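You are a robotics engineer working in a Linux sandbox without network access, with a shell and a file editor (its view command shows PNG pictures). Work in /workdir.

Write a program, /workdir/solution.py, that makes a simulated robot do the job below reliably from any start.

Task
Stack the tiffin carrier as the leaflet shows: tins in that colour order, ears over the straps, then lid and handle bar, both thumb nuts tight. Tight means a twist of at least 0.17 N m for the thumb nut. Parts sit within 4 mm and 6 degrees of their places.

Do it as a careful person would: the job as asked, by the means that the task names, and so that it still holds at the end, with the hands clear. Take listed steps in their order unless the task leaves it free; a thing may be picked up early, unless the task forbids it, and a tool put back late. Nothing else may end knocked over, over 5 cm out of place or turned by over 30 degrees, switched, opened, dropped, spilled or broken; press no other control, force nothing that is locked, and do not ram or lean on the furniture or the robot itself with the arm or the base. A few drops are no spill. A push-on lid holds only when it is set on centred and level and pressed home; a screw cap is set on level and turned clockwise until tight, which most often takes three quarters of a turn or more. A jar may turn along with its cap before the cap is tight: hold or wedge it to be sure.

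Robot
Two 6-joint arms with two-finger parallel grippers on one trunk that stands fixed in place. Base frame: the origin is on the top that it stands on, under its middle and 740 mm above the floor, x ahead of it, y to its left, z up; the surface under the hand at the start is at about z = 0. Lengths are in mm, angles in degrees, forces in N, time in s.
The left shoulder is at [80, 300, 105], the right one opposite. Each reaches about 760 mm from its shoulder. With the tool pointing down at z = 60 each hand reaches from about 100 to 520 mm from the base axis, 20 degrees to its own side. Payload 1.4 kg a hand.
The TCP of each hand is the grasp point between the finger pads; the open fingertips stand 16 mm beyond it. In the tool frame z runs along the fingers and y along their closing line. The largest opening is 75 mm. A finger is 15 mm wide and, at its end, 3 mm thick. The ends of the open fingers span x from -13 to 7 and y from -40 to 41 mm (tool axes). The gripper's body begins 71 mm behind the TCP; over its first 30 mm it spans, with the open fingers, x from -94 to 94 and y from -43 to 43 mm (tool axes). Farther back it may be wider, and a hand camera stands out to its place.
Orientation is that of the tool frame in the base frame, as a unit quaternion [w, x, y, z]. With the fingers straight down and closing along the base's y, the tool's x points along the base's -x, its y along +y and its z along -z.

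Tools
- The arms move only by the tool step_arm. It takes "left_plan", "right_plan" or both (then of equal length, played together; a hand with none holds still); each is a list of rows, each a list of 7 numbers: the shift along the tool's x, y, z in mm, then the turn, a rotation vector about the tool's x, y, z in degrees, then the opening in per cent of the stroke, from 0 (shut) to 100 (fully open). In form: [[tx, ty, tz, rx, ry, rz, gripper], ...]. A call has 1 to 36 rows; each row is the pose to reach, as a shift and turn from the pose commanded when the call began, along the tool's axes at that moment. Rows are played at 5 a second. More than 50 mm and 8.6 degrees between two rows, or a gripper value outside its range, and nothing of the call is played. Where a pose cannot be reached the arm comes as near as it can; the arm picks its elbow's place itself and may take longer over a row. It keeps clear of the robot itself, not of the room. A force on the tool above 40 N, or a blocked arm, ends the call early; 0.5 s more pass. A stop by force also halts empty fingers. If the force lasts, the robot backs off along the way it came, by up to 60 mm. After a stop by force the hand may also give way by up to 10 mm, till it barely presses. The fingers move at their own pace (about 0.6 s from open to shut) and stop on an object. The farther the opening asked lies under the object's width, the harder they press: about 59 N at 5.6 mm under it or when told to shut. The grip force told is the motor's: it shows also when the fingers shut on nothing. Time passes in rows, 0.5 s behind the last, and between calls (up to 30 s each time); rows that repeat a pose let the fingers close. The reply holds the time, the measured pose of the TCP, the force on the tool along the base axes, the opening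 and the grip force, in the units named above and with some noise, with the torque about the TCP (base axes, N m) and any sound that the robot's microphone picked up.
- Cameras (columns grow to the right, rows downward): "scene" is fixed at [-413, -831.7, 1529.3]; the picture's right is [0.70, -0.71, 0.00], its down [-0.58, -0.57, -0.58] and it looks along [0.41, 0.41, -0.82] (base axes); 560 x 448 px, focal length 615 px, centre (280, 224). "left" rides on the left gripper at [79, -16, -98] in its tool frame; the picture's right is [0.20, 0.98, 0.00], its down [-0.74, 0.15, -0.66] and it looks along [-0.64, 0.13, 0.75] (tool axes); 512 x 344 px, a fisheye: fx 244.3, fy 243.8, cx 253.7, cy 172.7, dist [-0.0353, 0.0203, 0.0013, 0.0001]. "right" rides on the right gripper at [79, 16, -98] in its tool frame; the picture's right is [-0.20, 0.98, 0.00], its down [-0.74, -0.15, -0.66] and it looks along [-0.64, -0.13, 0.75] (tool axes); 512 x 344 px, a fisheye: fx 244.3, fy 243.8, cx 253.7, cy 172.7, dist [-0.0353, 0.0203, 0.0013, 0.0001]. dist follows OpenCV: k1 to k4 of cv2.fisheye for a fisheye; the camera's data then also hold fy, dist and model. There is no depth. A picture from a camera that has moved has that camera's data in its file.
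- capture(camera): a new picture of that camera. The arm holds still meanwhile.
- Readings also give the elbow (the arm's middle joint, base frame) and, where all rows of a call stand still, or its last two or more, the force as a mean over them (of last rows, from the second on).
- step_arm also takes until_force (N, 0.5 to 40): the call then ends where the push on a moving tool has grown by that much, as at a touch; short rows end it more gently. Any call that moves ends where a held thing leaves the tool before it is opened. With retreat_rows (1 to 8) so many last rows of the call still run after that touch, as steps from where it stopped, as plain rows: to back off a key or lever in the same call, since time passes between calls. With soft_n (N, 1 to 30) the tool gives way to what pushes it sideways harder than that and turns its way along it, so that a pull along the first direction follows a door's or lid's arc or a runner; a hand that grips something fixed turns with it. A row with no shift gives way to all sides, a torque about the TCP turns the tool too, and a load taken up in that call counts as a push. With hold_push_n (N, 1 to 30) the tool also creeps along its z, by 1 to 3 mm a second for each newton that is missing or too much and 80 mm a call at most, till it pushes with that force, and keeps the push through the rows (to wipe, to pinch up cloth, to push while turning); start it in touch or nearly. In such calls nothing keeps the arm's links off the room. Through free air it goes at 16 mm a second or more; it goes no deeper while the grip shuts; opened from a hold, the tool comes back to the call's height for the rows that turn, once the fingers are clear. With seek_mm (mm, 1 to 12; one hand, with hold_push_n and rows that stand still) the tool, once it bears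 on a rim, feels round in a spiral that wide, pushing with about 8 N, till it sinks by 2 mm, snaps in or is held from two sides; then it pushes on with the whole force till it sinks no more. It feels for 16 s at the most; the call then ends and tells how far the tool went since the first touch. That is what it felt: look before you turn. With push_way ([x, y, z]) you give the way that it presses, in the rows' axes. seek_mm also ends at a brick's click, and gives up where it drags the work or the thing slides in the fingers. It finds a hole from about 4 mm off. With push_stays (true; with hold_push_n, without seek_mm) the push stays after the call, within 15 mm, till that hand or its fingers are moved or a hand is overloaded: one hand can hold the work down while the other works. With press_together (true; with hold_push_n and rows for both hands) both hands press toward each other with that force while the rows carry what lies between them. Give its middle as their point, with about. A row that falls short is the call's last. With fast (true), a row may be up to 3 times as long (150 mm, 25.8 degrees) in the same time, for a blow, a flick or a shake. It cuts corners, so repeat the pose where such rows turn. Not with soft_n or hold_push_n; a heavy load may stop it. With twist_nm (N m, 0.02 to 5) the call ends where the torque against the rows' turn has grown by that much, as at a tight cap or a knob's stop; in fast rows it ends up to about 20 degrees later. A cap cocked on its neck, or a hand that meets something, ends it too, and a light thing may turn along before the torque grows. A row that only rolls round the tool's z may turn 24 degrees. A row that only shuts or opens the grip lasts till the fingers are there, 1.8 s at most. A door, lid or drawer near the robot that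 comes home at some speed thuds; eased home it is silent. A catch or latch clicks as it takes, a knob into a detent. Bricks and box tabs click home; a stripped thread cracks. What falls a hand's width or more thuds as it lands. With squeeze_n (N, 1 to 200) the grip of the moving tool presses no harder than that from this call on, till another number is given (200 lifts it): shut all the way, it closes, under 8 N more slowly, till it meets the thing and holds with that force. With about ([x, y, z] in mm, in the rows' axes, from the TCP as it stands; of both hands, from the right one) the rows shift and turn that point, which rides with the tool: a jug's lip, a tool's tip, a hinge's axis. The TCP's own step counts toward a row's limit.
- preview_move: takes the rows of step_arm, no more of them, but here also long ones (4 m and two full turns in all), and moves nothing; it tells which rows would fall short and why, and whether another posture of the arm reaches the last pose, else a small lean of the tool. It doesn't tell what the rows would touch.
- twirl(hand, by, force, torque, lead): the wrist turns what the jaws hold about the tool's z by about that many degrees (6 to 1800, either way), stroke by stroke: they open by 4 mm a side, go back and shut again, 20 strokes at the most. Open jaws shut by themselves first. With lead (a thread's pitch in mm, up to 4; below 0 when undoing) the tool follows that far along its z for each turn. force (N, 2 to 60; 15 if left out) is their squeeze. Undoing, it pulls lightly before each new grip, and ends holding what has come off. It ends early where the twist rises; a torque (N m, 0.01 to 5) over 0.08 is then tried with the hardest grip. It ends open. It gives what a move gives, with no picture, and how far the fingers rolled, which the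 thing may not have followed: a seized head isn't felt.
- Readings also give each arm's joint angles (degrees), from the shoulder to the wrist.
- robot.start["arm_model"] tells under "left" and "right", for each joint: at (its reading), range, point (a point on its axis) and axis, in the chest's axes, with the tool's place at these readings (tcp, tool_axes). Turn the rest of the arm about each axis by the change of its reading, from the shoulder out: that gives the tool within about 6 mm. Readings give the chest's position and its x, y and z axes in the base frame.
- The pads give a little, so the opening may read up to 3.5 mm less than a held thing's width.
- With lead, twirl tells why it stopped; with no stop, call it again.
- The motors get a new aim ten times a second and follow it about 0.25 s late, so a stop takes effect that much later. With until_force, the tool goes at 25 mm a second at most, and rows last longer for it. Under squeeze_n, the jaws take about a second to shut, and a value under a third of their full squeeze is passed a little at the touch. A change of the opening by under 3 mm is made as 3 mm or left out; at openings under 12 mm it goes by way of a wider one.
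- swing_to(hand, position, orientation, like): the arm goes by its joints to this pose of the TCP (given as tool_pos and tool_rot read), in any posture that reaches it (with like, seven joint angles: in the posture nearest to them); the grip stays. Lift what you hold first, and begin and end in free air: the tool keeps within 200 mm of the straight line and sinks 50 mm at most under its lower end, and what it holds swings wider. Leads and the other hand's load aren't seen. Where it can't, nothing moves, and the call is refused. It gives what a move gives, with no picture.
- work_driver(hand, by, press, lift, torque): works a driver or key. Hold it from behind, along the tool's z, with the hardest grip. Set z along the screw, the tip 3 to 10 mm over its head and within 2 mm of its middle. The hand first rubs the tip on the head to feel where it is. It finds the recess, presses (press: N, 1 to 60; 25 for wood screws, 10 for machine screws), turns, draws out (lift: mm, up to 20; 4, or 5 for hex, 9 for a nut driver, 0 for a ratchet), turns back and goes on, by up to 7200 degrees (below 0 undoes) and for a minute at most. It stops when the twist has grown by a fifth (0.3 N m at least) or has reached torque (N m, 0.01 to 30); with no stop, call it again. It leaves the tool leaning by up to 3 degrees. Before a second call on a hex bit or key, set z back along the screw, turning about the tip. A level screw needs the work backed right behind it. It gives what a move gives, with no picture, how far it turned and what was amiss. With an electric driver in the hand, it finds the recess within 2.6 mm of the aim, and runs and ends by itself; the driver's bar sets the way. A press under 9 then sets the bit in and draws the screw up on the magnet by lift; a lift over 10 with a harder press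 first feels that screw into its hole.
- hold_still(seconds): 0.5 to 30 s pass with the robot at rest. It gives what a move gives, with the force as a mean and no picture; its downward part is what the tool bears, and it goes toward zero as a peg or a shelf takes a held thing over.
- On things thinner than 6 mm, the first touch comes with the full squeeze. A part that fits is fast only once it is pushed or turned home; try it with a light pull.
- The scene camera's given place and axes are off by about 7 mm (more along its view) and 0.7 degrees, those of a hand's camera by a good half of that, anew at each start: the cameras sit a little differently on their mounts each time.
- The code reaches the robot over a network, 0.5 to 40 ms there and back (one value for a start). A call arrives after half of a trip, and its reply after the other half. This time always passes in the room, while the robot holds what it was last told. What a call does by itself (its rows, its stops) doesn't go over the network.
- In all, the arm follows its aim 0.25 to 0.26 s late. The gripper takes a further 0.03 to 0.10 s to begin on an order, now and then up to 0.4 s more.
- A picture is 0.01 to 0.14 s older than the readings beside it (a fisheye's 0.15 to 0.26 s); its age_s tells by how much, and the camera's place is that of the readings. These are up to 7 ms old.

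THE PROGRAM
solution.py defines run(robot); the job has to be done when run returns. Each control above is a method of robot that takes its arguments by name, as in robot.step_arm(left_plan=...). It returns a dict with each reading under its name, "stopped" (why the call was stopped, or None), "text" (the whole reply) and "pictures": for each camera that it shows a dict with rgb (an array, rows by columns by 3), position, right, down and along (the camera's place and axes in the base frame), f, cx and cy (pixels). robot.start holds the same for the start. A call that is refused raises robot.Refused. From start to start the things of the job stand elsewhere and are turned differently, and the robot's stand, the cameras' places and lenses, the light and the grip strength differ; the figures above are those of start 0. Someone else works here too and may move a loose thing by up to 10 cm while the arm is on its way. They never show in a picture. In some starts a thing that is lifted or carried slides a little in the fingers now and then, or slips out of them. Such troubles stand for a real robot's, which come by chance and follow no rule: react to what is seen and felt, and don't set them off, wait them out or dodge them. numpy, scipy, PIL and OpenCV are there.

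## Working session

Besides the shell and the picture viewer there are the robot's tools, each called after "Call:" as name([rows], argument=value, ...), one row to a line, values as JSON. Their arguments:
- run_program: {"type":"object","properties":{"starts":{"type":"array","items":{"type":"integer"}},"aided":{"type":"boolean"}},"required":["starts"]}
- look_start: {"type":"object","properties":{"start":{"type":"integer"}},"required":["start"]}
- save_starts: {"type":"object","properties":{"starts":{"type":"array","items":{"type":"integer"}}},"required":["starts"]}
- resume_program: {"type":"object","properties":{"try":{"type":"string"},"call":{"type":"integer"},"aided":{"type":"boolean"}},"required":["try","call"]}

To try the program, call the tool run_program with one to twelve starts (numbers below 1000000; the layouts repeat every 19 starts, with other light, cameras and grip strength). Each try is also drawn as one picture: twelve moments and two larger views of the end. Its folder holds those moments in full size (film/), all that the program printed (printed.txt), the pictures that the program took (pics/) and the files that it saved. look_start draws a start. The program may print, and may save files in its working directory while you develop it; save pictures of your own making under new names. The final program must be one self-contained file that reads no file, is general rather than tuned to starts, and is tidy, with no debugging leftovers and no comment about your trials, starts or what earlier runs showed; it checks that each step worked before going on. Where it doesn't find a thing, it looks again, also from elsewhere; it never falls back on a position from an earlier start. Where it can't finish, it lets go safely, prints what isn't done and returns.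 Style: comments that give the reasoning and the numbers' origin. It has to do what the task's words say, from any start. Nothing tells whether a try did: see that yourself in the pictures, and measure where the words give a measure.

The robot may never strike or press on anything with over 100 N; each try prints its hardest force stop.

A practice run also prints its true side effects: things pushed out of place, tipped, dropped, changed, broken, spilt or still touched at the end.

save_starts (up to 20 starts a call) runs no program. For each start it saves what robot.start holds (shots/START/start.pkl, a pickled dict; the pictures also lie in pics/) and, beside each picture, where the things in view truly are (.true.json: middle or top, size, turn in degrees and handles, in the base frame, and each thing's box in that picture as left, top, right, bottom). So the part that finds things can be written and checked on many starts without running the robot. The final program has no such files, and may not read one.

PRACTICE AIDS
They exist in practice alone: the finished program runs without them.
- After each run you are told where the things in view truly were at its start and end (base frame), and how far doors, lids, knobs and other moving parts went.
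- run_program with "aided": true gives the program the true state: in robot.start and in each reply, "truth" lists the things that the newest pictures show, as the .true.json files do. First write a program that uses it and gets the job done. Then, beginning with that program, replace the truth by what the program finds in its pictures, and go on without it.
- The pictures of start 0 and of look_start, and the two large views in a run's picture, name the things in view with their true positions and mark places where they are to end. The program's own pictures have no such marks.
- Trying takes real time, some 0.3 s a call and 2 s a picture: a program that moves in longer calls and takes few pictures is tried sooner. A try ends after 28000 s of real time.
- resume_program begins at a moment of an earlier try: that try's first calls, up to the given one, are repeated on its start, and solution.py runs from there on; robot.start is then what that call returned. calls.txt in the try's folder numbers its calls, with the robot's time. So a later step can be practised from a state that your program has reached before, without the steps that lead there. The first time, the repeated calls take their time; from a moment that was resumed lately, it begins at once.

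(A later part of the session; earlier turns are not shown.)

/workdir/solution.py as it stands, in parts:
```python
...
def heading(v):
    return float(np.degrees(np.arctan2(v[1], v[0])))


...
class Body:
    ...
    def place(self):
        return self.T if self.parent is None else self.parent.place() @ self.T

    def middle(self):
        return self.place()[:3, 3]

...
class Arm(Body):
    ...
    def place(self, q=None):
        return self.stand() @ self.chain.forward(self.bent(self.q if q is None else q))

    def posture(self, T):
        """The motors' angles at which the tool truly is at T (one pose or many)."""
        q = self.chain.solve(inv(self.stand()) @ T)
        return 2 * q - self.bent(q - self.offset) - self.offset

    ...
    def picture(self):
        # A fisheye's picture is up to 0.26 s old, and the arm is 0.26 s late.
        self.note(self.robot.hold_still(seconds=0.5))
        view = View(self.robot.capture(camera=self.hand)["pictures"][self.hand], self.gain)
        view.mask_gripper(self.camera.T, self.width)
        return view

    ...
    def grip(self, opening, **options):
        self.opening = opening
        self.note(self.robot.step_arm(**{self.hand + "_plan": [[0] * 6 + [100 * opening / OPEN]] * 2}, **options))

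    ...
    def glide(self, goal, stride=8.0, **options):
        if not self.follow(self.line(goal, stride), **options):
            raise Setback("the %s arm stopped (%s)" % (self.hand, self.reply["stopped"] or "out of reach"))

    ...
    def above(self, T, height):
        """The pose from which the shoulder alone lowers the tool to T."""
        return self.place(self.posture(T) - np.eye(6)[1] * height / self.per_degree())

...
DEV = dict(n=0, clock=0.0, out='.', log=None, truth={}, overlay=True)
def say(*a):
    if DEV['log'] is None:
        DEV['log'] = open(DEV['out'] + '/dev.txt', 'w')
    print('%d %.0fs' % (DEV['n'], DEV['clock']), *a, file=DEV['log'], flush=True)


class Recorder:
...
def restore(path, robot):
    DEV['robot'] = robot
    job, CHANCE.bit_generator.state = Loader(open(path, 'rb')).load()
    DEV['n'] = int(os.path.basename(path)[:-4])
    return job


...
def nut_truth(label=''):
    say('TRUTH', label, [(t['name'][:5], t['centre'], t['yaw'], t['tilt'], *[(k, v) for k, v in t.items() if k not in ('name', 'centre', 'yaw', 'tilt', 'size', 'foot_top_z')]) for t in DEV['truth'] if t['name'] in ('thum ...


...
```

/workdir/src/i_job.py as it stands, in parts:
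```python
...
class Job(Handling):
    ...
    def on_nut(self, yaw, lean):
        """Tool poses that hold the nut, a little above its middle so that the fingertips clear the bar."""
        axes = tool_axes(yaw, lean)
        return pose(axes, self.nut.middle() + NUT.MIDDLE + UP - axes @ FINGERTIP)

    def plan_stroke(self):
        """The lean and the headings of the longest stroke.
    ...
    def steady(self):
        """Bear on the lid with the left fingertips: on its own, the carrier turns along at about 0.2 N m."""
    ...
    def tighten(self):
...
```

```bash
cd /workdir && cat src/c_view.py src/d_find.py
```

```text
# ---------------------------------------------------------------- pictures

def traits(rgb):
    """Per colour, how much it is what each kind of edge has on its inner side (ANY has no such trait)."""
    r, g, b = rgb[..., 0], rgb[..., 1], rgb[..., 2]
    top, low = np.maximum(np.maximum(r, g), b), np.minimum(np.minimum(r, g), b)
    # The constants in the divisors keep the grain of dark pixels from passing for colour.
    light = 0.5 * np.log(np.maximum(r + g + b, 0) + 30)
    gold = np.minimum(r, g)
    return np.stack([0 * r, -light, light, (low - top) / (top + 20),
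                     np.maximum(g - np.maximum(r, b), 0) / (g + 20), (gold - b) / (gold + 20)], -1)


def contrast(inner, outer, kind):
    """How well the colours on an edge's two sides suit its kind: about 0.1 or more at a clear edge."""
    kind = np.broadcast_to(kind, inner.shape[:-1])
    signed = np.take_along_axis(traits(inner) - traits(outer), kind[..., None], -1)[..., 0]
    plain = np.abs(inner - outer).sum(-1) / ((inner + outer).sum(-1) + 60)
    return np.where(kind == ANY, plain, signed)


# A finger in the tool frame, measured in the other hand's pictures: at each z, the x of its back edge
# and its thickness. Its front edge, on the camera's side, runs straight.
FINGER = [(16, -5, 2.5), (-10, -30, 6.5), (-35, -62, 16), (-42, -94, 19), (-62, -94, 22)]
FINGER_FRONT = 7.0


def finger_hulls(opening):
    """Convex pieces of the gripper in the tool frame, as its own and the other hand's camera show it."""
    hulls = [[[x, y, z] for x in (-94, 7) for y in (-48, 48) for z in (-62, -110)]]
    for side in (-1, 1):
        for piece in (FINGER[:2], FINGER[1:3], FINGER[2:]):
            hulls.append([[x, side * (opening / 2 + y), z] for z, back, thick in piece
                          for x in (back, FINGER_FRONT) for y in (0, thick)])
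    return [np.array(h, float) for h in hulls]


class View:
    """One picture of a hand camera. T is the camera's pose in the base frame, as best known."""

    def __init__(self, picture, gain=1.0):
        self.rgb = cv2.GaussianBlur(picture["rgb"].astype(np.float32) * np.float32(gain), (0, 0), 0.6)
        self.focal = np.array([picture["f"], picture["fy"]])
        self.centre = np.array([picture["cx"], picture["cy"]])
        self.bend = np.r_[np.asarray(picture["dist"])[::-1], 1.0]
        axes = np.array([picture["right"], picture["down"], picture["along"]]).T
        self.T = pose(Rotation.from_matrix(axes).as_matrix(), picture["position"])
        rows, columns = np.indices(self.rgb.shape[:2])
        # The lens's image circle ends about 262 px from the centre.
        self.free = (np.hypot(columns - self.centre[0], rows - self.centre[1]) < 256).astype(np.uint8)
        self.free[:3] = self.free[-3:] = self.free[:, :3] = self.free[:, -3:] = 0

    def mask_gripper(self, mount, opening):
        for hull in finger_hulls(opening):
            corners = apply(inv(mount), hull)
            for face in ConvexHull(corners).simplices:
                rim = np.concatenate([np.linspace(corners[face[i - 1]], corners[face[i]], 6) for i in range(3)])
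                outline = np.round(self.pixels(rim)).astype(np.int32)
                cv2.fillPoly(self.free, [outline], 0)
                cv2.polylines(self.free, [outline], True, 0, 4)

    def pixels(self, points):
        """Where points given in the camera's own frame show."""
        off = np.maximum(np.hypot(points[..., 0], points[..., 1]), 1e-9)
        angle = np.arctan2(off, points[..., 2])
        scale = angle * np.polyval(self.bend, np.minimum(angle, 1.6) ** 2) / off
        return points[..., :2] * scale[..., None] * self.focal + self.centre

    def project(self, points):
        return self.pixels((np.asarray(points, float) - self.T[:3, 3]) @ self.T[:3, :3])

    def on_level(self, uv, z):
        """The point at height z that a pixel shows; NaN above the horizon."""
        m = (np.asarray(uv, float) - self.centre) / self.focal
        angle = bent = np.maximum(np.linalg.norm(m, axis=-1, keepdims=True), 1e-9)
        for _ in range(5):
            angle = bent / np.polyval(self.bend, angle ** 2)
        ray = np.concatenate([m * np.sin(angle) / bent, np.cos(angle)], -1) @ self.T[:3, :3].T
        reach = (z - self.T[2, 3]) / ray[..., 2:]
        return self.T[:3, 3] + ray * np.where(reach > 0, reach, np.nan)

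    def shows(self, uv):
        at = np.clip(np.round(np.nan_to_num(uv)), 0, np.array(self.free.shape[::-1]) - 1).astype(int)
        return self.free[at[..., 1], at[..., 0]] > 0

    def colours(self, uv, how=cv2.INTER_LINEAR):
        spots = np.asarray(uv, np.float32).reshape(-1, 2)
        grid = np.pad(spots, ((0, 1024 - len(spots) % 1024), (0, 0))).reshape(-1, 1024, 2)
        found = cv2.remap(self.rgb, grid, None, how, borderMode=cv2.BORDER_REPLICATE)
        return found.reshape(-1, 3)[:len(spots)].reshape(np.shape(uv)[:-1] + (3,))

    def patch(self, T, rows):
        """The colours at those of a part's points that the picture shows."""
        uv = self.project(apply(T, rows[:, :3]))
        return self.colours(uv)[self.shows(uv)]

    def lay(self, rows, T):
        """Pixels and outward picture normals of edge samples of a part at T (one pose or many)."""
        M = inv(self.T) @ T
        uv, ahead, off = (self.pixels(apply(M, rows[:, :3] + 0.1 * step))
                          for step in (0, rows[:, 3:6], rows[:, 6:9]))
        normal = unit(ahead - uv)[..., ::-1] * [1, -1]
        return uv, normal * np.where(((off - uv) * normal).sum(-1, keepdims=True) < 0, -1, 1)

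    def slopes(self, rows, T, normal):
        """How far (px, outward) each edge sample moves for each component of a nudge of its part."""
        uv = self.project(apply(T, rows[:, None, :3] + 0.01 * np.vstack([np.zeros(3), np.eye(3)])))
        shift = ((uv[:, 1:] - uv[:, :1]) * normal[:, None]).sum(-1) / 0.01
        return np.c_[shift, np.radians(np.cross(rows[:, :3], shift))]

    def rate(self, rows, uv, normal, width):
        """Per edge sample, from 0 to 1, whether the picture has such an edge within width pixels."""
        fit = contrast(self.colours(uv - width * normal), self.colours(uv + width * normal), rows[:, 9].astype(int))
        return np.clip(fit / 0.2, -0.3, 1) * self.shows(uv)

    def trace(self, rows, uv, normal, reach):
        """For each edge sample the offset (px, outward) of the likeliest edge near it, and its strength."""
        steps = np.arange(-reach - 2, reach + 2.1, 0.5)
        spots = uv[:, None] + steps[:, None] * normal[:, None]
        beside = (normal[:, ::-1] * [1, -1])[:, None]
        profile = sum(self.colours(spots + k * beside, cv2.INTER_CUBIC) for k in (-1, 0, 1)) / 3
        slope = np.linalg.norm(profile[:, 4:-2] - profile[:, 2:-4], axis=-1)
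        suits = np.clip(contrast(profile[:, :-6], profile[:, 6:], rows[:, 9:].astype(int)) / 0.06, 0, 1)
        strength = (slope / (slope + 12) * suits)[:, 1:-1]
        before, here, after = slope[:, :-2], slope[:, 1:-1], slope[:, 2:]
        offset = steps[4:-4] + 0.25 * (after - before) / np.maximum(2 * here - before - after, 1e-6)
        strength = strength * ((here >= before) & (here > after)) * self.shows(spots[:, 4:-4])
        best = np.argmax(strength * np.exp(-(steps[4:-4] / reach) ** 2), axis=1)[:, None]
        return np.take_along_axis(offset, best, 1)[:, 0], np.take_along_axis(strength, best, 1)[:, 0]


# ---------------------------------------------------------------- finding parts in a picture

class Sighting:
    """A part's pose as fitted to one picture's edges.

    T: the pose; weight: how firmly the edges fix a nudge of it (inverse covariance); pull: the nudge that they
    would still make but for the expectation; count: edge samples in view; share: how many of them were found.
    """

    def __init__(self, view, shape, T, spread, blockers, reaches=(6, 4, 3, 2, 2), expected=None):
        expected = T if expected is None else expected
        stiffness = np.linalg.inv(spread)
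        self.T, self.count, self.share, self.merit = T, 0, 0.0, 0.0
        for reach in reaches:
            rows, uv, normal = in_view(view, shape, self.T, blockers)
            if len(rows) < 10:
                return
            offset, strength = view.trace(rows, uv, normal, reach)
            slopes = view.slopes(rows, self.T, normal)
            sure = rows[:, 9] != ANY
            back, step = gap(self.T, expected), np.zeros(6)
            # The band in which edges count narrows from pass to pass, so that strangers drop out.
            for band in np.linspace(reach / 2, max(reach / 5, 0.5), 5):
                # 0.35 px is the scatter of a clear edge about the fitted outline.
                trust = strength * np.where(sure, 1, 0.4) / (1 + ((offset - slopes @ step) / band) ** 2) ** 2 / 0.35 ** 2
                self.weight = slopes.T @ (slopes * trust[:, None])
                step = np.linalg.solve(self.weight + stiffness, slopes.T @ (trust * offset) + stiffness @ back)
            self.T = self.T @ nudge(step)
        left = offset - slopes @ step
        self.pull = np.linalg.solve(self.weight + 1e-4 * np.eye(6), slopes.T @ (trust * left))
        self.rows, self.found = rows, (np.abs(left) < 0.9) & (strength > 0.2)
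        groups = [self.found[group] for group in shape.groups(rows)]
        self.count = sum(map(len, groups))
        # Two samples are allowed each group, so that one of which little shows doesn't decide.
        self.share = min((group.sum() + 2) / (len(group) + 2) for group in groups)
        self.merit = (strength * np.exp(-(left / 0.7) ** 2) * np.where(sure, 1, 0.4)).sum() / np.where(sure, 1, 0.4).sum()

    def turn(self, degrees):
        """Restate it for the part turned about its own axis by an angle that doesn't change its look."""
        self.T = self.T @ upright(0 * UP, degrees)
        back = carry(upright(0 * UP, -degrees))
        self.weight, self.pull = back @ self.weight @ back.T, back @ self.pull
        self.rows[:, :3] = self.rows[:, :3] @ back[:3, :3].T


def in_view(view, shape, T, blockers):
    """The edge samples of a part at T that the picture should show, with their pixels and normals."""
    eye = apply(inv(T), view.T[:3, 3])
    rows = shape.edges(eye)
    uv, normal = view.lay(rows, T)
    keep = view.shows(uv)
    if keep.any():
        points = apply(T, rows[:, :3])
        for solid in shape.solids:
            keep &= ~solid.hides(eye, rows[:, :3], -0.3)
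        for solid in blockers:
            keep &= ~solid.hides(view.T[:3, 3], points, 0.4)
    return rows[keep], uv[keep], normal[keep]


def best_of(view, rows, poses, width, count=1):
    """The poses at which the picture has most of these edges."""
    score = view.rate(rows, *view.lay(rows, poses), width).sum(-1)
    return poses[np.argsort(-score)[:count]]


def fit_near(view, shape, T, doubt, blockers):
    """The best fit of a part that is at T but for this doubt (a covariance); None if too little of it shows."""
    rows, _, normal = in_view(view, shape, T, blockers)
    telling = rows[np.any(shape.groups(rows), axis=0)]
    if len(telling) < 18:
        return None
    slopes = view.slopes(rows, T, normal)
    blur = np.sqrt(((slopes @ doubt) * slopes).sum(1).max())
    loose = 4 * doubt + spread_of(1, 0.5, 0.3, 1)
    best = Sighting(view, shape, T, loose, blockers, (8, 6, 4, 3, 2, 2) if blur > 2 else (4, 3, 2, 2))
    if best.share < 0.85 and blur > 1:
        tries = T @ nudge(CHANCE.multivariate_normal(np.zeros(6), 2 * doubt, 2000, check_valid="ignore"))
        for guess in best_of(view, telling[::1 + len(telling) // 100], tries, 1.8, 4):
            other = Sighting(view, shape, guess, loose, blockers, (4, 3, 2, 2), T)
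            best = max(best, other, key=lambda sighting: sighting.merit * min(sighting.count, len(telling)))
    return best if best.count >= 18 else None


def outline_peaks(view, shape, level, middle, span, count):
    """Scores and places of the best matches of a part's outline, as it lies level with its underside at `level`.

    The picture is redrawn as seen from above, where the outline has the same size everywhere.
    """
    pitch, rows = 1.25, shape.outline
    steps = np.arange(-span - 80, span + 80, pitch)
    spots = np.stack([*np.meshgrid(middle[0] + steps, middle[1] + steps), np.zeros((len(steps),) * 2)], -1)
    spots[..., 2] = level + rows[0, 2]
    uv = view.project(spots).astype(np.float32)
    top = traits(cv2.remap(view.rgb, uv, None, cv2.INTER_LINEAR)).astype(np.float32)
    shown = view.shows(uv)
    slopes = {}
    for kind in set(rows[:, 9].astype(int)):
        smooth = cv2.GaussianBlur(top[..., kind], (0, 0), 0.7)
        dx, dy = (cv2.Sobel(smooth, cv2.CV_32F, *order, scale=1 / 8) for order in ((1, 0), (0, 1)))
        # Any edge that is clearly above the grain (0.012 a pixel) counts alike; only its direction matters.
        scale = shown / (np.hypot(dx, dy) + np.float32(0.012))
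        slopes[kind] = dx * scale, dy * scale

    @lru_cache(maxsize=None)
    def answer(kind, angle):
        way = flat(angle).astype(np.float32)
        agree = np.maximum(-(slopes[kind][0] * way[0] + slopes[kind][1] * way[1]), 0) ** 3
        return np.pad(cv2.dilate(agree, np.ones((5, 5), np.uint8))[::2, ::2], 40)

    size, peaks = (len(steps) + 1) // 2, []
    for yaw in np.arange(0, 180, 4.0) if shape is BAR else [0.0]:
        score = np.zeros((size, size), np.float32)
        for row in rows:
            column, line_ = np.round(spin(2, yaw)[:2] @ row[:3] / pitch / 2).astype(int) + 40
            angle = round((heading(row[6:9]) + yaw) / 22.5) % 16 * 22.5
            score += answer(int(row[9]), angle)[line_:line_ + size, column:column + size]
        score = cv2.blur(score, (2, 2)) / len(rows)
        for at in np.argwhere((score > 0.15) & (score == cv2.dilate(score, np.ones((9, 9), np.uint8)))):
            peaks.append((float(score[tuple(at)]), upright([*spots[tuple(2 * at)][:2] - pitch, level], yaw)))
    return distinct(peaks, count)


def distinct(peaks, count):
    """The best few of scored poses that lie at different places."""
    kept = []
    for score, T in sorted(peaks, key=lambda peak: -peak[0]):
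        if len(kept) < count and all(apart(T[:3, 3], other[:3, 3]) > 20 for _, other in kept):
            kept.append((score, T))
    return kept


def spread_of(level, height, lean, turn):
    """Covariance of a nudge from its standard deviations: across, upward (mm), in tilt and in turn (degrees)."""
    return np.diag(np.array([level, level, height, lean, lean, turn], float) ** 2)


def work_out(view, shape, T, blockers):
    """The sighting that a match of the outline at T leads to, with the part's turn or tilt settled."""
    if shape is NUT:
        return work_out_nut(view, T[:3, 3], blockers)
    if shape not in (TIN, FRAME):
        return Sighting(view, shape, T, spread_of(20, 20, 4, 10), blockers, (10, 8, 6, 4, 3, 2, 2))
    # The round outline first, then the turn at which ears or straps show best. The frame stands on the table.
    height, lean = (20, 4) if shape is TIN else (3, 0.4)
    T = Sighting(view, shape, T, spread_of(20, height, lean, 0.1), blockers, (8, 5, 3)).T
    turns = [T @ upright(0 * UP, yaw) for yaw in np.arange(0, 180, 2.0)]
    rated = [view.rate(*in_view(view, shape, turn, ()), 1.5) for turn in turns]
    best = np.argsort([-(score - 0.3).sum() for score in rated])[:3]
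    seen = [Sighting(view, shape, turns[i], spread_of(20, height, lean, 10), blockers, (4, 3, 2, 2)) for i in best]
    if shape is FRAME:
        seen += filter(None, [fit_near(view, shape, turns[best[0]], spread_of(1, 2, 0.4, 2), blockers)])
    return max(seen, key=lambda sighting: sighting.merit)


def brass_peaks(view):
    """Where patches of brass of a nut's size are. Wood has under 0.3 of that trait, brass about 0.55."""
    _, _, stats, middles = cv2.connectedComponentsWithStats((traits(view.rgb)[..., BRASS] > 0.41) * view.free)
    points = view.on_level(middles, 14.0)
    area = stats[:, cv2.CC_STAT_AREA] * (np.linalg.norm(points - view.T[:3, 3], axis=1) / view.focal[0]) ** 2
    # A nut shows 290 square mm from the side and 560 at most.
    return [(1.0, upright(point)) for point in points[(area > 200) & (area < 800)]]


def work_out_nut(view, middle, blockers):
    """A nut may lie any way up: its shadow for each way is laid over the patch, and the best ones are fitted."""
    eye, index = view.T[:3, 3], np.arange(160)
    span = 17 * view.focal[0] / np.linalg.norm(middle - eye)
    uv = view.project(middle) + np.mgrid[-1:1:25j, -1:1:25j].reshape(2, -1).T * span
    behind = view.on_level(uv, -30.0)
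    brass = np.clip((traits(view.colours(uv))[:, BRASS] - 0.39) / 0.1, -1, 1)
    # Axes spread evenly over the sphere, by the golden angle.
    axes = spin(2, 137.5 * index) @ spin(1, np.degrees(np.arccos(1 - 2 * index / index[-1])))
    poses = pose(axes, middle - axes @ NUT.MIDDLE)
    cover = [brass[np.any([solid.moved(T).hides(eye, behind, 0) for solid in NUT.solids], axis=0)].sum() for T in poses]
    guesses = []
    for T in poses[np.argsort(cover)[:-50:-1]]:
        if all(T[:3, 2] @ other[:3, 2] < 0.88 for other in guesses):
            guesses.append(T)
    seen = [Sighting(view, NUT, T, spread_of(3, 3, 20, 0.1), blockers, (4, 3, 2, 2)) for T in guesses[:10]]
    # From the side, a flipped nut looks much the same, but one upside down is unlikely.
    return max(seen, key=lambda sighting: sighting.merit * sighting.share - 0.08 * (tilt(sighting.T) > 105))


def leaflet_peaks(view):
    """The likeliest places of the leaflet, which stands at the back of the table and faces the robot."""
    x, y, yaw = np.mgrid[420:640:10, -400:400:10, -24:25:6].reshape(3, -1)
    poses = upright(np.c_[x, y, 0 * x], yaw)
    poses = poses[view.shows(view.project((poses @ LEAFLET.SHEET @ [*LEAFLET.LID_AT, 0, 1])[:, :3]))]
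    return [(1.0, T) for T in best_of(view, LEAFLET.outline[::2], poses, 5, 3)] if len(poses) else []
```

```bash
cd /workdir && cat dev/harness.py dev/y2.py dev/y3.py dev/t10.py dev/fake.py dev/build.sh dev/lib.py dev/ed.py; ls runs
```

```text
# ================================================================ development harness (not in the final program)
import pickle, time, os, io, sys, traceback

SHAPES = dict(FRAME=FRAME, TIN=TIN, LID=LID, BAR=BAR, NUT=NUT, LEAFLET=LEAFLET)
TRUE_NAMES = {TIN: 'tiffin tin', FRAME: 'tiffin carrier frame', LID: 'tiffin lid', BAR: 'handle bar', NUT: 'thumb nut', LEAFLET: 'tiffin carrier leaflet'}
np.set_printoptions(precision=2, suppress=True, linewidth=200, floatmode='fixed')
DEV = dict(n=0, clock=0.0, out='.', log=None, truth={}, overlay=True)


def say(*a):
    if DEV['log'] is None:
        DEV['log'] = open(DEV['out'] + '/dev.txt', 'w')
    print('%d %.0fs' % (DEV['n'], DEV['clock']), *a, file=DEV['log'], flush=True)


class Recorder:
    def __init__(self, robot):
        self.robot, self.start, self.Refused = robot, robot.start, robot.Refused
        self.file = open('calls.pkl', 'wb')
        self.put('start', {}, robot.start)

    def put(self, name, kw, r):
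        r = dict(r)
        r['pictures'] = {k: {**p, 'rgb': cv2.imencode('.png', np.asarray(p['rgb']))[1]} for k, p in r.get('pictures', {}).items()}
        pickle.dump((name, kw, r), self.file); self.file.flush()

    def __getattr__(self, name):
        def call(**kw):
            DEV['n'] += 1
            try:
                r = getattr(self.robot, name)(**kw)
            except self.Refused as e:
                self.put(name, kw, {'refused': str(e)}); say('REFUSED', name, e)
                raise
            self.put(name, kw, r); noted(name, r)
            return r
        return call


KNOWN_KEYS = ('tool_pos', 'tool_rot', 'contact_force', 'torque', 'gripper_width', 'finger_force', 'joint angles', 'elbow', 'chest', 'clock', 'text', 'pictures', 'truth', 'taken', 'joints allow', 'arm_model', 'mean force')


def noted(name, r):
    DEV['clock'] = r.get('clock', DEV['clock'])
    extra = {k: v for k, v in r.items() if v is not None and not any(w in k for w in KNOWN_KEYS)}
    if extra: say('NOTE', name, extra)
    if name == 'capture': DEV['truth'] = r.get('truth') or []


def overlay(world, view, seen, s=2):
    im = cv2.resize(np.clip(view.rgb[..., ::-1], 0, 255).astype(np.uint8), None, fx=s, fy=s, interpolation=cv2.INTER_CUBIC)
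    def put(uv, col):
        for u in np.round((uv + .5) * s - .5).astype(int):
            if 0 <= u[0] < im.shape[1] and 0 <= u[1] < im.shape[0]: cv2.circle(im, tuple(map(int, u)), 1, col, -1)
    for p in world.known():
        if p in seen:
            uv = view.project(apply(p.place(), seen[p].rows[:, :3])); put(uv[seen[p].found], (255, 255, 0)); put(uv[~seen[p].found], (0, 0, 255))
        else:
            put(in_view(view, p.shape, p.place(), world.solids([p]))[1], (255, 0, 255))
    return im[::-1, ::-1].copy()


_look = World.look


def dev_look(self, arm, *a, **k):
    t = time.process_time()
    seen = _look(self, arm, *a, **k)
    say('look', arm.hand[0], '%.1f' % (time.process_time() - t), ' '.join('%s%d:%.2f/%d/%.0f%s' % (p.name.split()[-1][:3], self.parts.index(p), s.share, s.count, s.surprise, 'M' * int(getattr(s, 'moved', 0))) for p, s in seen.items()), '|', ' '.join('%s%d:%.2f/%d/%.0f' % (p.name.split()[-1][:3], self.parts.index(p), s.share, s.count, getattr(s, 'surprise', -1)) for p, s in self.failed))
    self.failed = []
    if DEV['overlay']:
        os.makedirs(DEV['out'] + '/ov', exist_ok=True)
        cv2.imwrite(DEV['out'] + '/ov/%04d.jpg' % DEV['n'], overlay(self, self.view, seen), [cv2.IMWRITE_JPEG_QUALITY, 88])
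    if DEV.get('hook'): DEV['hook'](self, arm, seen)
    return seen


World.look = dev_look


class Saver(pickle.Pickler):
    def persistent_id(self, o):
        if isinstance(o, Shape): return next(k for k, v in SHAPES.items() if v is o)
        if isinstance(o, type) and globals().get(o.__name__) is o and o.__module__ == __name__: return o.__name__
        if type(o).__name__ in ('Recorder', 'Replayer'): return 'ROBOT'


class Loader(pickle.Unpickler):
    def persistent_load(self, k):
        return DEV['robot'] if k == 'ROBOT' else globals()[k]


def checkpoint(job, label):
    say('CHECKPOINT', label)
    os.makedirs(DEV['out'] + '/ck', exist_ok=True)
    with open(DEV['out'] + '/ck/%d.pkl' % DEV['n'], 'wb') as f: Saver(f).dump((job, CHANCE.bit_generator.state))


def restore(path, robot):
    DEV['robot'] = robot
    job, CHANCE.bit_generator.state = Loader(open(path, 'rb')).load()
    DEV['n'] = int(os.path.basename(path)[:-4])
    return job


def report(world):
    for a in world.arms: say(a.hand, 'stand', gap(pose(None, a.chain.base), a.parent.T), 'off', a.offset, 'bend', a.bend, 'cam', a.camera.T[:3, 3], '+-', np.sqrt(world.spread.diagonal()[a.camera.at][:3]), 'fr', a.friction)
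    for p in world.parts:
        say(p.name, None if p.T is None else (p.middle().round(1).tolist(), round(heading(p.place()[:3, 0]), 1), round(float(tilt(p.place())), 1)))


def nut_truth(label=''):
    say('TRUTH', label, [(t['name'][:5], t['centre'], t['yaw'], t['tilt'], *[(k, v) for k, v in t.items() if k not in ('name', 'centre', 'yaw', 'tilt', 'size', 'foot_top_z')]) for t in DEV['truth'] if t['name'] in ('thumb nut', 'handle bar') and t['centre'][2] > 100])


def feel(arm, label=''):
    r = arm.reply
    say(label, 'F', r[arm.hand + '_contact_force'], 'T', r[arm.hand + '_torque'], 'Tz %.3f' % (read_pose(r, arm.hand)[:3, 2] @ r[arm.hand + '_torque']), 'w', arm.width, r[arm.hand + '_finger_force'], 'q', arm.q.round(0).astype(int), r['stopped'] or '')

def run(robot):
    robot = Recorder(robot)
    if robot.start['clock'] > 0:
        job = restore(open('/workdir/dev/resume.txt').read().strip(), robot)
    else:
        job = Job(robot); job.done = 0
    steps = [job.survey, job.read_leaflet, lambda: job.stack_tin(0), lambda: job.stack_tin(1), lambda: job.stack_tin(2), job.put_lid, job.put_bar]
    try:
        while job.done < min(len(steps), 9):
            steps[job.done](); job.done += 1
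            checkpoint(job, job.done)
    except Exception:
        say(traceback.format_exc()[-600:])
    report(job.world)

def run(robot):
    robot = Recorder(robot)
    job = restore(open('/workdir/dev/resume.txt').read().strip(), robot)
    world = job.world
    for a in world.arms: a.friction = np.zeros(6); a.reserved = []
    try:
        job.nut = next(n for n in world.nuts if n.parent)
        job.right.glide(job.right.above(job.right.place(), 35))
        job.tighten()
        job.right.picture(); nut_truth(); job.right.grip(36); job.right.picture(); nut_truth()
    except Exception:
        say(traceback.format_exc()[-600:])
__name__='x'
exec(open('/workdir/dev/t6.py').read())
def built(n):
    job=fake_job(n); W=job.world
    for p,z in zip(W.tins+[W.lid,W.bar],TIN_SEATS+[LID_SEAT,BAR_SEAT]):
        W.assume(p,W.frame.place()@upright(z*UP),spread_of(1,1,1,1)); W.hand_over(p,W.frame,0)
    return job
if len(sys.argv)>1:
  for n in map(int,sys.argv[1:]):
    job=built(n); W=job.world; out=[]
    for k in range(2):
        t=time.process_time()
        try:
            job.put_nut(); job.nut.T[2,3]=NUT_SEAT; lean,yaws=job.plan_stroke(); out.append('lean %d stroke %d'%(lean,yaws[0]-yaws[-1]))
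            job.twist=lambda:9; job.tighten(); out.append('steady z %.0f lean %.0f (%.0fs)'%(job.left.middle()[2],180-tilt(job.left.place()),time.process_time()-t))
            job.right.grip(36); job.right.glide(job.right.above(job.right.place(),35)); job.left.press(12*UP)
        except Setback as e: out.append(' FAIL '+str(e)+' '+str([f.name for f in traceback.extract_tb(e.__traceback__)][1:])); break
    print(n,*out)
# a kinematic stand-in for the robot, to catch crashes before a real try
class Fake:
    class Refused(Exception): pass
    def __init__(s,n):
        s.start=pickle.load(open(f'/workdir/shots/{n}/start.pkl','rb')); s.T={h:read_pose(s.start,h) for h in('left','right')}; s.w={h:75 for h in s.T}; s.t=0
        T={}
        for f in glob.glob(f'/workdir/shots/{n}/pics/*.true.json'):
            for t in json.load(open(f))['things']: T[(t['name'],*t['centre'])]=t
        s.start['truth']=list(T.values())
    def r(s):
        r=dict(s.start,stopped=None,clock=s.t,pictures={})
        for h,T in s.T.items():
            x,y,z,w=Rotation.from_matrix(T[:3,:3]).as_quat(); r[h+'_tool_pos']=T[:3,3].tolist(); r[h+'_tool_rot']=[w,x,y,z]; r[h+'_gripper_width']=s.w[h]
        return r
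    def hold_still(s,seconds): s.t+=seconds; return s.r()
    def capture(s,camera): return dict(pictures={camera:dict(s.start['pictures'][camera],rgb=np.zeros((344,512,3),np.uint8))})
    def swing_to(s,hand,position,orientation,like=None):
        s.T[hand]=read_pose({hand+'_tool_pos':position,hand+'_tool_rot':orientation},hand); return s.r()
    def step_arm(s,**k):
        for h in s.T:
            if h+'_plan' in k:
                p=np.array(k[h+'_plan']); assert len(p)<=36 and np.isfinite(p).all()
                N=nudge(np.vstack([np.zeros(6),p[:,:6]])); g=gap(N[:-1],N[1:]); m=3 if k.get('fast') else 1
                assert np.linalg.norm(g[:,:3],axis=1).max()<=50*m and np.linalg.norm(g[:,3:],axis=1).max()<=8.6*m
                s.T[h]=s.T[h]@N[-1]; s.w[h]=p[-1,6]*.75; s.t+=len(p)*.2+.5
        return s.r()
#!/bin/sh
# usage: dev/build.sh [extra dev files]; without arguments builds the final program (lines ending in "# dev" dropped)
cd /workdir
if [ $# -eq 0 ]; then cat src/*.py | grep -v '# dev$' > solution.py; else cat src/*.py dev/harness.py "$@" > solution.py; fi
python3 -m py_compile solution.py && wc -l solution.py
import pickle,json,sys,glob,time,os
for _f in sorted(glob.glob('/workdir/src/*.py')): exec(compile(open(_f).read(),_f,'exec'))
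np.set_printoptions(precision=2,suppress=True,linewidth=200,floatmode='fixed',sign=' ')
def canvas(v,s=2): return cv2.resize(np.clip(v.rgb[...,::-1],0,255).astype(np.uint8),None,fx=s,fy=s,interpolation=cv2.INTER_CUBIC)
def dots(im,uv,col,s=2,r=0):
    for u in np.reshape(uv,(-1,2)):
        if np.isfinite(u).all() and abs(u).max()<5000: cv2.circle(im,tuple(map(int,np.round((u+.5)*s-.5))),r,col,-1)
def tile(ims,cols):
    ims=list(ims)
    while len(ims)%cols: ims.append(np.zeros_like(ims[0]))
    return np.vstack([np.hstack(ims[i:i+cols]) for i in range(0,len(ims),cols)])
def sub(f,a,b):
    f='/workdir/'+f; s=open(f).read(); assert s.count(a)==1,(f,s.count(a),a); open(f,'w').write(s.replace(a,b))
def between(f,a,b,new):
    """replace from the start of a up to (not including) b; b=None: to the end"""
    f='/workdir/'+f; s=open(f).read(); assert s.count(a)==1,(f,s.count(a),a); i=s.index(a); j=len(s) if b is None else s.index(b,i+len(a)); open(f,'w').write(s[:i]+new+s[j:])
002_start1
003_start0
004_start1
004_start2
005_start16
005_start2
005_start3
005_start8
006_start10
006_start3
006_start8
007_start16
007_start3
007_start8
008_start3
008_start8
009_start3
010_start3
011_start3
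012_start1
012_start3
012_start4
012_start7
013_start0
013_start3
013_start7
014_start3
015_start3
016_start3
017_start3
018_start3
019_start3
020_start3
021_start3
022_start3
```

```bash
cd /workdir && echo /workdir/runs/021_start3/ck/693.pkl > dev/resume.txt && cat > dev/y3.py <<'E'

def run(robot):
    robot = Recorder(robot)
    job = restore(open('/workdir/dev/resume.txt').read().strip(), robot)
    world = job.world
    for a in world.arms: a.friction = np.zeros(6); a.reserved = []
    for p in world.parts: p.last_seen = p.middle()
    try:
        job.nut = next(n for n in world.nuts if n.parent)
        job.right.glide(job.right.above(job.right.place(), 35))
        job.tighten()
        job.right.picture(); nut_truth(); job.right.grip(36); job.right.picture(); nut_truth()
    except Exception:
        say(traceback.format_exc()[-600:])
E
dev/build.sh dev/y3.py; cat dev/t6.py
export OMP_NUM_THREADS=1 OPENBLAS_NUM_THREADS=1
cat > /tmp/c.py <<'E'
import sys; sys.path.insert(0,'/workdir')
import solution as S, numpy as np
S.DEV['log']=sys.stdout
job=S.restore('/workdir/runs/021_start3/ck/693.pkl',None)
W=job.world
for a in W.arms: a.friction=np.zeros(6); a.reserved=[]
job.nut=next(n for n in W.nuts if n.parent)
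print(W.frame.middle(),S.heading(W.frame.place()[:3,0]),job.nut.middle())
lean,yaws=job.plan_stroke(); print(lean,yaws)
first,last=np.clip(yaws.mean()+[25,-25],yaws[-1],yaws[0])
job.right.q=job.right.posture(job.on_nut(first,lean))
job.right.reserved=job.right.posture(job.on_nut(np.linspace(first,last,5),lean))
class X(Exception):pass
def tr(*a): raise X()
job.travel=tr
try: job.steady(); print('none')
except X: print('found')
E
python3 /tmp/c.py
```

```text
2083 solution.py
# dry run of planning on the kinematic fake with a perfect look
exec(open('/workdir/dev/lib.py').read()); exec(open('/workdir/dev/rp.py').read()); exec(open('/workdir/dev/fake.py').read())
def fake_job(n):
    rb=Fake(n); job=Job(rb); W=job.world
    for shape in TRUE_NAMES:
        ts=sorted(truth_of(rb.start,shape),key=lambda x:(x[0][1,3]>-100,x[0][0,3]))
        for p,(T,t) in zip([p for p in W.parts if p.shape is shape],ts):
            if shape is LEAFLET: T=upright([*t['centre'][:2],0],t['yaw']+90)@upright([-95,0,0])
            if shape is NUT and t['tilt']>5: R=spin(0,-t['tilt']); T=pose(R,np.array(t['centre'])-R@[0,0,7])
            W.assume(p,T,spread_of(1,1,1,1))
    job.order=W.tins; job.level_spots=[p.middle() for p in W.tins]
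    for a in W.arms: a.glide(pose(tool_axes(0,40),a.middle()+[-20,0,150]),30); a.band=lambda q:0*np.asarray(q)
    return job
World.look=lambda s,a,*x,**k:{p:1 for p in s.known()}
_t=Handling.take
def take(s,arm,part,*a,**k): DEV['w']=part.shape.width; return _t(s,arm,part,*a,**k)
Handling.take=take
_r=Fake.r
def r(s):
    for h in s.w: s.w[h]=max(s.w[h],DEV.get('w',0))
    return _r(s)
Fake.r=r
DEV['out']='/tmp'
if __name__=='__main__':
  for n in map(int,sys.argv[1:]):
    job=fake_job(n); out=[]; say('=====',n)
    for name,step in (('t0',lambda: job.stack_tin(0)),('t1',lambda: job.stack_tin(1)),('t2',lambda: job.stack_tin(2)),('lid',job.put_lid),('bar',job.put_bar)):
        t=time.process_time(); c=job.right.robot.t
        try: step(); out.append('%s %.0f/%.0fs'%(name,time.process_time()-t,job.right.robot.t-c))
        except Setback as e: out.append(name+' FAIL '+str(e)+' '+str([f.name for f in traceback.extract_tb(e.__traceback__)][2:])); break
    print(n,*out)
[ 419.95 -129.37    0.61] 24.02680699368891 [ 357.23 -157.17  163.59]
25 [ 85.67  78.17  70.67  63.17  55.67  48.17  40.67  33.17  25.67  18.17  10.67   3.17  -4.33 -11.83 -19.33 -26.83 -34.33]
693 0s best l 1223 room 10.9 margin 56.5 cost 3.4 [-38.00  16.00   5.00 -84.00 -31.00 -11.00]
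found
```

Call:
resume_program(try="021_start3", call=693, aided=true)

```text
start 3: the program ran to its end; ended at 977 s after 240 calls; force stops 0; side effects: none; picture: runs/023_start3/film.png
truly, at the start (base frame, mm): tiffin carrier frame middle [404.0, -134.0, 86.0], turned -159.0 degrees; tiffin tin middle [410.0, -384.0, 31.0], turned 92.0 degrees; tiffin tin middle [251.0, 63.0, 31.0], turned -180.0 degrees; tiffin tin middle [411.0, 49.0, 31.0], turned -91.0 degrees; tiffin lid middle [232.0, -312.0, 22.0], turned 95.0 degrees; handle bar middle [339.0, 166.0, 30.0], turned -1.0 degrees; thumb nut middle [364.0, 258.0, 11.0], turned -27.0 degrees; thumb nut middle [430.0, 207.0, 15.0], turned -3.0 degrees; parts board middle [346.0, -338.0, 4.0], turned -90.0 degrees; parts board middle [338.0, 111.0, 4.0], turned -91.0 degrees; face towel middle [451.0, -558.0, 24.0], its own corners [[440.0, -492.0, 18.0], [481.0, -569.0, 3.0], [481.0, -497.0, 22.0], [351.0, -653.0, 4.0]], 24% lying open; tiffin carrier leaflet middle [626.0, -95.0, 133.0], turned -90.0 degrees
truly, at the end (base frame, mm): tiffin carrier frame middle [275.0, -152.0, 86.0], turned -40.0 degrees; tiffin tin middle [275.0, -152.0, 31.0], turned -40.0 degrees; tiffin tin middle [275.0, -151.0, 72.0], turned -41.0 degrees; tiffin tin middle [274.0, -152.0, 113.0], turned -40.0 degrees; tiffin lid middle [273.0, -153.0, 143.0], turned -81.0 degrees; handle bar middle [274.0, -152.0, 179.0], turned 139.0 degrees; thumb nut middle [364.0, 258.0, 11.0], turned -27.0 degrees; thumb nut middle [327.0, -197.0, 170.0], turned 70.0 degrees; parts board middle [338.0, 111.0, 4.0], turned -91.0 degrees; tiffin carrier leaflet middle [626.0, -95.0, 133.0], turned -90.0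 degrees; parts board middle [329.0, -389.0, 4.0], turned -98.0 degrees; face towel middle [451.0, -558.0, 24.0], its own corners [[440.0, -492.0, 18.0], [481.0, -569.0, 3.0], [481.0, -497.0, 22.0], [351.0, -653.0, 4.0]], 24% lying open
```

```bash
cd /workdir && grep -v " look " runs/023_start3/dev.txt | cut -c1-190 | head -70
```

```text
698 796s best l 1233 room 5.9 margin 70.3 cost 4.0 [-42.00  12.00   8.00 -83.00 -18.00   2.00]
702 803s settle 0 [-0.71 -0.45 -1.39  0.07 -0.08 -0.11]
702 803s left before F [-1.2, 0.9, 0.1] T [0.02, 0.08, -0.01] Tz -0.051 w 14.4 0.2 q [-43  14  15 -93 -18   2] 
703 805s left press F [-2.0, 0.4, 6.2] T [-0.08, -0.1, 0.01] Tz 0.041 w 14.2 0.1 q [-43  14  16 -93 -17   2] 
703 805s [ 2.74  1.59 -2.22]
705 806s TRUTH  [('handl', [406.0, -135.0, 179.0], 23.0, 0), ('thumb', [343.0, -163.0, 170.0], -12.0, 0)]
705 806s settle 0 [-0.07  0.30 -0.82 -0.25  0.02 -0.18]
707 808s twist 0.18 F [1.5, 0.4, 1.0] T [0.06, 0.07, 0.18] Tz -0.135 w 22.6 52.7 q [ 23   1   1 -21  10  29] 
708 809s twist 0.25 F [2.0, 0.3, 0.3] T [0.06, -0.02, 0.25] Tz -0.225 w 22.6 53.0 q [ 23   1   2 -22   9  26] 
709 809s twist 0.30 F [-0.1, -0.8, -3.5] T [-0.02, -0.07, 0.3] Tz -0.303 w 22.6 52.4 q [ 24   0   2 -22   8  23] 
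711 810s TRUTH  [('handl', [405.0, -135.0, 179.0], 22.0, 0), ('thumb', [341.0, -162.0, 170.0], -19.0, 0)]
712 811s twist 0.28 F [3.1, -0.1, 0.6] T [0.03, 0.03, 0.28] Tz -0.246 w 22.6 53.3 q [ 24   0   3 -23   7  20] 
713 812s twist 0.32 F [1.7, 0.1, 0.4] T [-0.12, -0.11, 0.32] Tz -0.357 w 22.6 53.0 q [ 24   0   3 -23   5  18] 
714 812s twist 0.35 F [1.5, 0.0, 0.1] T [-0.04, -0.09, 0.35] Tz -0.358 w 22.6 52.7 q [ 25   0   3 -23   4  15] 
716 814s TRUTH  [('handl', [405.0, -135.0, 179.0], 22.0, 0), ('thumb', [341.0, -161.0, 170.0], -27.0, 0)]
717 814s twist 0.36 F [2.8, 1.4, 1.7] T [-0.23, -0.03, 0.37] Tz -0.420 w 22.6 53.5 q [ 25   0   3 -23   3  12] 
718 815s twist 0.57 F [1.1, -0.2, 0.9] T [-0.05, -0.03, 0.57] Tz -0.554 w 22.6 53.0 q [ 25   0   3 -23   2   9] 
719 816s twist 0.46 F [0.9, 0.5, 0.6] T [-0.14, -0.04, 0.46] Tz -0.481 w 22.6 53.5 q [ 26   0   3 -23   0   6] 
721 817s TRUTH  [('handl', [405.0, -135.0, 179.0], 20.0, 0), ('thumb', [340.0, -159.0, 170.0], -36.0, 0)]
722 817s twist 0.50 F [2.4, 0.5, 0.6] T [-0.08, 0.0, 0.51] Tz -0.503 w 22.6 53.1 q [ 27   0   3 -23  -1   3] 
723 818s twist 0.37 F [-0.2, 2.6, -2.2] T [-0.58, 0.08, 0.38] Tz -0.539 w 22.6 53.6 q [ 27   0   3 -23  -2   0] 
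724 819s twist 0.49 F [0.8, 2.8, -6.5] T [-0.38, -0.07, 0.51] Tz -0.613 w 22.6 53.2 q [ 27   1   2 -23  -4  -3] 
726 820s TRUTH  [('handl', [408.0, -138.0, 179.0], 14.0, 0), ('thumb', [341.0, -155.0, 170.0], -45.0, 0)]
727 821s twist 0.37 F [2.1, 3.6, -1.1] T [-0.48, 0.18, 0.39] Tz -0.517 w 22.6 52.9 q [ 27   0   2 -23  -5  -7] 
728 821s twist 0.33 F [0.7, 1.5, -4.9] T [-0.32, 0.0, 0.34] Tz -0.432 w 22.6 53.4 q [ 28   0   2 -23  -7 -10] 
729 822s twist 0.57 F [-2.5, -0.5, -3.0] T [-0.06, -0.01, 0.55] Tz -0.534 w 22.6 53.0 q [ 28   1   2 -23  -8 -13] 
731 823s TRUTH  [('handl', [412.0, -147.0, 179.0], 5.0, 0), ('thumb', [343.0, -154.0, 170.0], -54.0, 0)]
732 824s twist 0.40 F [1.1, 1.3, -6.8] T [-0.39, 0.26, 0.41] Tz -0.518 w 22.6 52.0 q [ 28   1   1 -22  -9 -16] 
733 824s twist 0.38 F [-1.4, 1.9, -3.7] T [-0.45, 0.16, 0.37] Tz -0.508 w 22.6 52.6 q [ 29   2   0 -21 -10 -19] 
737 829s TRUTH  [('handl', [413.0, -151.0, 179.0], 0.0, 0), ('thumb', [344.0, -152.0, 170.0], -60.0, 0)]
745 836s settle 8 [ 0.50  0.36  0.26 -0.03  0.10  0.15]
747 837s twist 0.29 F [2.1, 0.4, 0.2] T [0.1, 0.01, 0.29] Tz -0.246 w 22.2 53.2 q [ 25   2   0 -21  10  28] 
748 838s twist 0.39 F [2.8, 1.0, 0.9] T [-0.06, -0.08, 0.39] Tz -0.400 w 22.2 53.0 q [ 25   2   0 -21   9  25] 
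749 839s twist 0.42 F [0.6, 1.7, -3.5] T [-0.38, -0.07, 0.42] Tz -0.504 w 22.2 53.2 q [ 25   1   1 -22   8  23] 
751 840s TRUTH  [('handl', [413.0, -153.0, 179.0], -4.0, 0), ('thumb', [344.0, -148.0, 170.0], -65.0, 0)]
752 841s twist 0.42 F [2.1, -0.5, -1.5] T [-0.04, 0.0, 0.42] Tz -0.401 w 22.2 53.4 q [ 26   1   1 -23   6  19] 
753 841s twist 0.32 F [1.9, 2.8, 0.8] T [-0.22, -0.06, 0.33] Tz -0.383 w 22.2 52.8 q [ 26   1   1 -23   5  16] 
754 842s twist 0.35 F [2.8, 1.3, -1.0] T [-0.29, 0.04, 0.36] Tz -0.413 w 22.2 53.6 q [ 26   1   1 -24   4  12] 
756 843s TRUTH  [('handl', [415.0, -163.0, 179.0], -14.0, 0), ('thumb', [347.0, -147.0, 170.0], -75.0, 0)]
757 844s twist 0.26 F [3.8, 1.5, 0.0] T [-0.15, 0.15, 0.27] Tz -0.269 w 22.2 52.8 q [ 27   1   2 -25   2   9] 
758 845s twist 0.25 F [3.7, 1.3, 0.0] T [-0.16, 0.07, 0.26] Tz -0.282 w 22.2 53.5 q [ 27   1   2 -25   0   6] 
759 846s twist 0.33 F [3.2, 0.9, 0.7] T [-0.15, 0.05, 0.34] Tz -0.358 w 22.2 53.0 q [ 27   1   1 -25  -1   3] 
761 846s TRUTH  [('handl', [415.0, -173.0, 179.0], -23.0, 0), ('thumb', [351.0, -147.0, 170.0], -84.0, 0)]
762 847s twist 0.28 F [3.8, 1.4, -1.6] T [-0.07, 0.11, 0.29] Tz -0.278 w 22.2 53.0 q [ 28   1   2 -25  -3   0] 
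763 848s twist 0.29 F [0.3, -1.5, -5.7] T [-0.16, 0.02, 0.3] Tz -0.334 w 22.2 52.9 q [ 28   1   2 -25  -4  -3] 
764 849s twist 0.27 F [3.7, -0.5, 0.3] T [0.0, 0.15, 0.29] Tz -0.254 w 22.2 53.1 q [ 28   1   1 -25  -6  -6] 
766 850s TRUTH  [('handl', [411.0, -185.0, 179.0], -32.0, 0), ('thumb', [352.0, -149.0, 170.0], -94.0, 0)]
767 850s twist 0.26 F [1.7, -0.5, 0.9] T [-0.12, 0.08, 0.27] Tz -0.289 w 22.2 52.9 q [ 28   1   1 -25  -7  -9] 
768 851s twist 0.23 F [0.9, -2.1, -1.0] T [-0.05, 0.13, 0.25] Tz -0.244 w 22.2 53.3 q [ 29   2   1 -24  -9 -12] 
769 852s twist 0.38 F [1.5, 0.3, -2.3] T [-0.02, -0.07, 0.38] Tz -0.359 w 22.2 52.9 q [ 29   2   1 -23 -10 -15] 
771 853s TRUTH  [('handl', [406.0, -195.0, 179.0], -40.0, 0), ('thumb', [352.0, -150.0, 170.0], -103.0, 0)]
772 854s twist 0.29 F [3.2, -1.1, 0.0] T [0.0, 0.13, 0.31] Tz -0.286 w 22.2 52.8 q [ 29   3   0 -23 -12 -18] 
773 854s twist 0.37 F [1.8, -1.5, -0.3] T [-0.11, 0.09, 0.38] Tz -0.395 w 22.2 53.5 q [ 30   3   0 -22 -13 -21] 
779 861s TRUTH  [('handl', [405.0, -200.0, 179.0], -46.0, 0), ('thumb', [357.0, -150.0, 170.0], -109.0, 0)]
782 864s settle 3 [ 0.19 -0.30 -0.76 -0.12 -0.14 -0.01]
784 866s twist 0.21 F [2.8, 1.2, 2.0] T [0.02, 0.16, 0.21] Tz -0.146 w 22.0 52.9 q [ 24   4  -2 -21  10  28] 
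785 867s twist 0.26 F [3.8, 0.8, 2.0] T [-0.04, 0.11, 0.26] Tz -0.221 w 22.0 52.4 q [ 24   4  -2 -21   9  25] 
786 867s twist 0.22 F [3.8, 0.3, 0.6] T [-0.06, 0.09, 0.22] Tz -0.196 w 22.0 53.1 q [ 24   4  -1 -23   8  22] 
788 868s TRUTH  [('handl', [404.0, -202.0, 179.0], -51.0, 0), ('thumb', [360.0, -148.0, 170.0], -114.0, 0)]
789 869s twist 0.29 F [4.6, 1.2, 0.5] T [-0.01, 0.11, 0.29] Tz -0.245 w 22.0 52.9 q [ 25   3  -1 -23   6  19] 
790 870s twist 0.26 F [4.8, 0.3, -0.5] T [0.07, 0.3, 0.26] Tz -0.153 w 22.0 52.1 q [ 25   3  -1 -24   5  16] 
791 870s twist 0.27 F [5.3, 1.0, 0.3] T [0.09, 0.21, 0.27] Tz -0.180 w 22.0 52.9 q [ 25   3  -1 -24   3  13] 
793 872s TRUTH  [('handl', [399.0, -209.0, 179.0], -60.0, 0), ('thumb', [363.0, -149.0, 170.0], -124.0, 0)]
794 872s twist 0.23 F [5.2, 1.3, 0.6] T [0.14, 0.21, 0.23] Tz -0.129 w 22.0 53.1 q [ 25   3  -1 -24   2  10] 
795 873s twist 0.28 F [3.9, -0.7, -3.9] T [0.12, 0.11, 0.28] Tz -0.201 w 22.0 52.8 q [ 26   3  -1 -24   0   7] 
796 874s twist 0.32 F [4.5, 0.7, -0.2] T [0.03, 0.12, 0.32] Tz -0.268 w 22.0 53.3 q [ 26   3  -1 -24  -1   4] 
798 875s TRUTH  [('handl', [392.0, -215.0, 179.0], -68.0, 0), ('thumb', [365.0, -151.0, 170.0], -132.0, 0)]
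799 875s twist 0.29 F [-0.3, -2.9, -5.9] T [0.18, 0.04, 0.3] Tz -0.209 w 22.0 53.0 q [ 26   3  -1 -24  -3   1] 
800 876s twist 0.27 F [1.8, -1.6, -1.3] T [0.04, 0.12, 0.27] Tz -0.223 w 22.0 53.3 q [ 27   3  -1 -24  -4  -2] 
801 877s twist 0.34 F [-0.2, -2.9, -5.6] T [0.14, -0.01, 0.35] Tz -0.272 w 22.0 53.3 q [ 27   3  -1 -24  -6  -5] 
```

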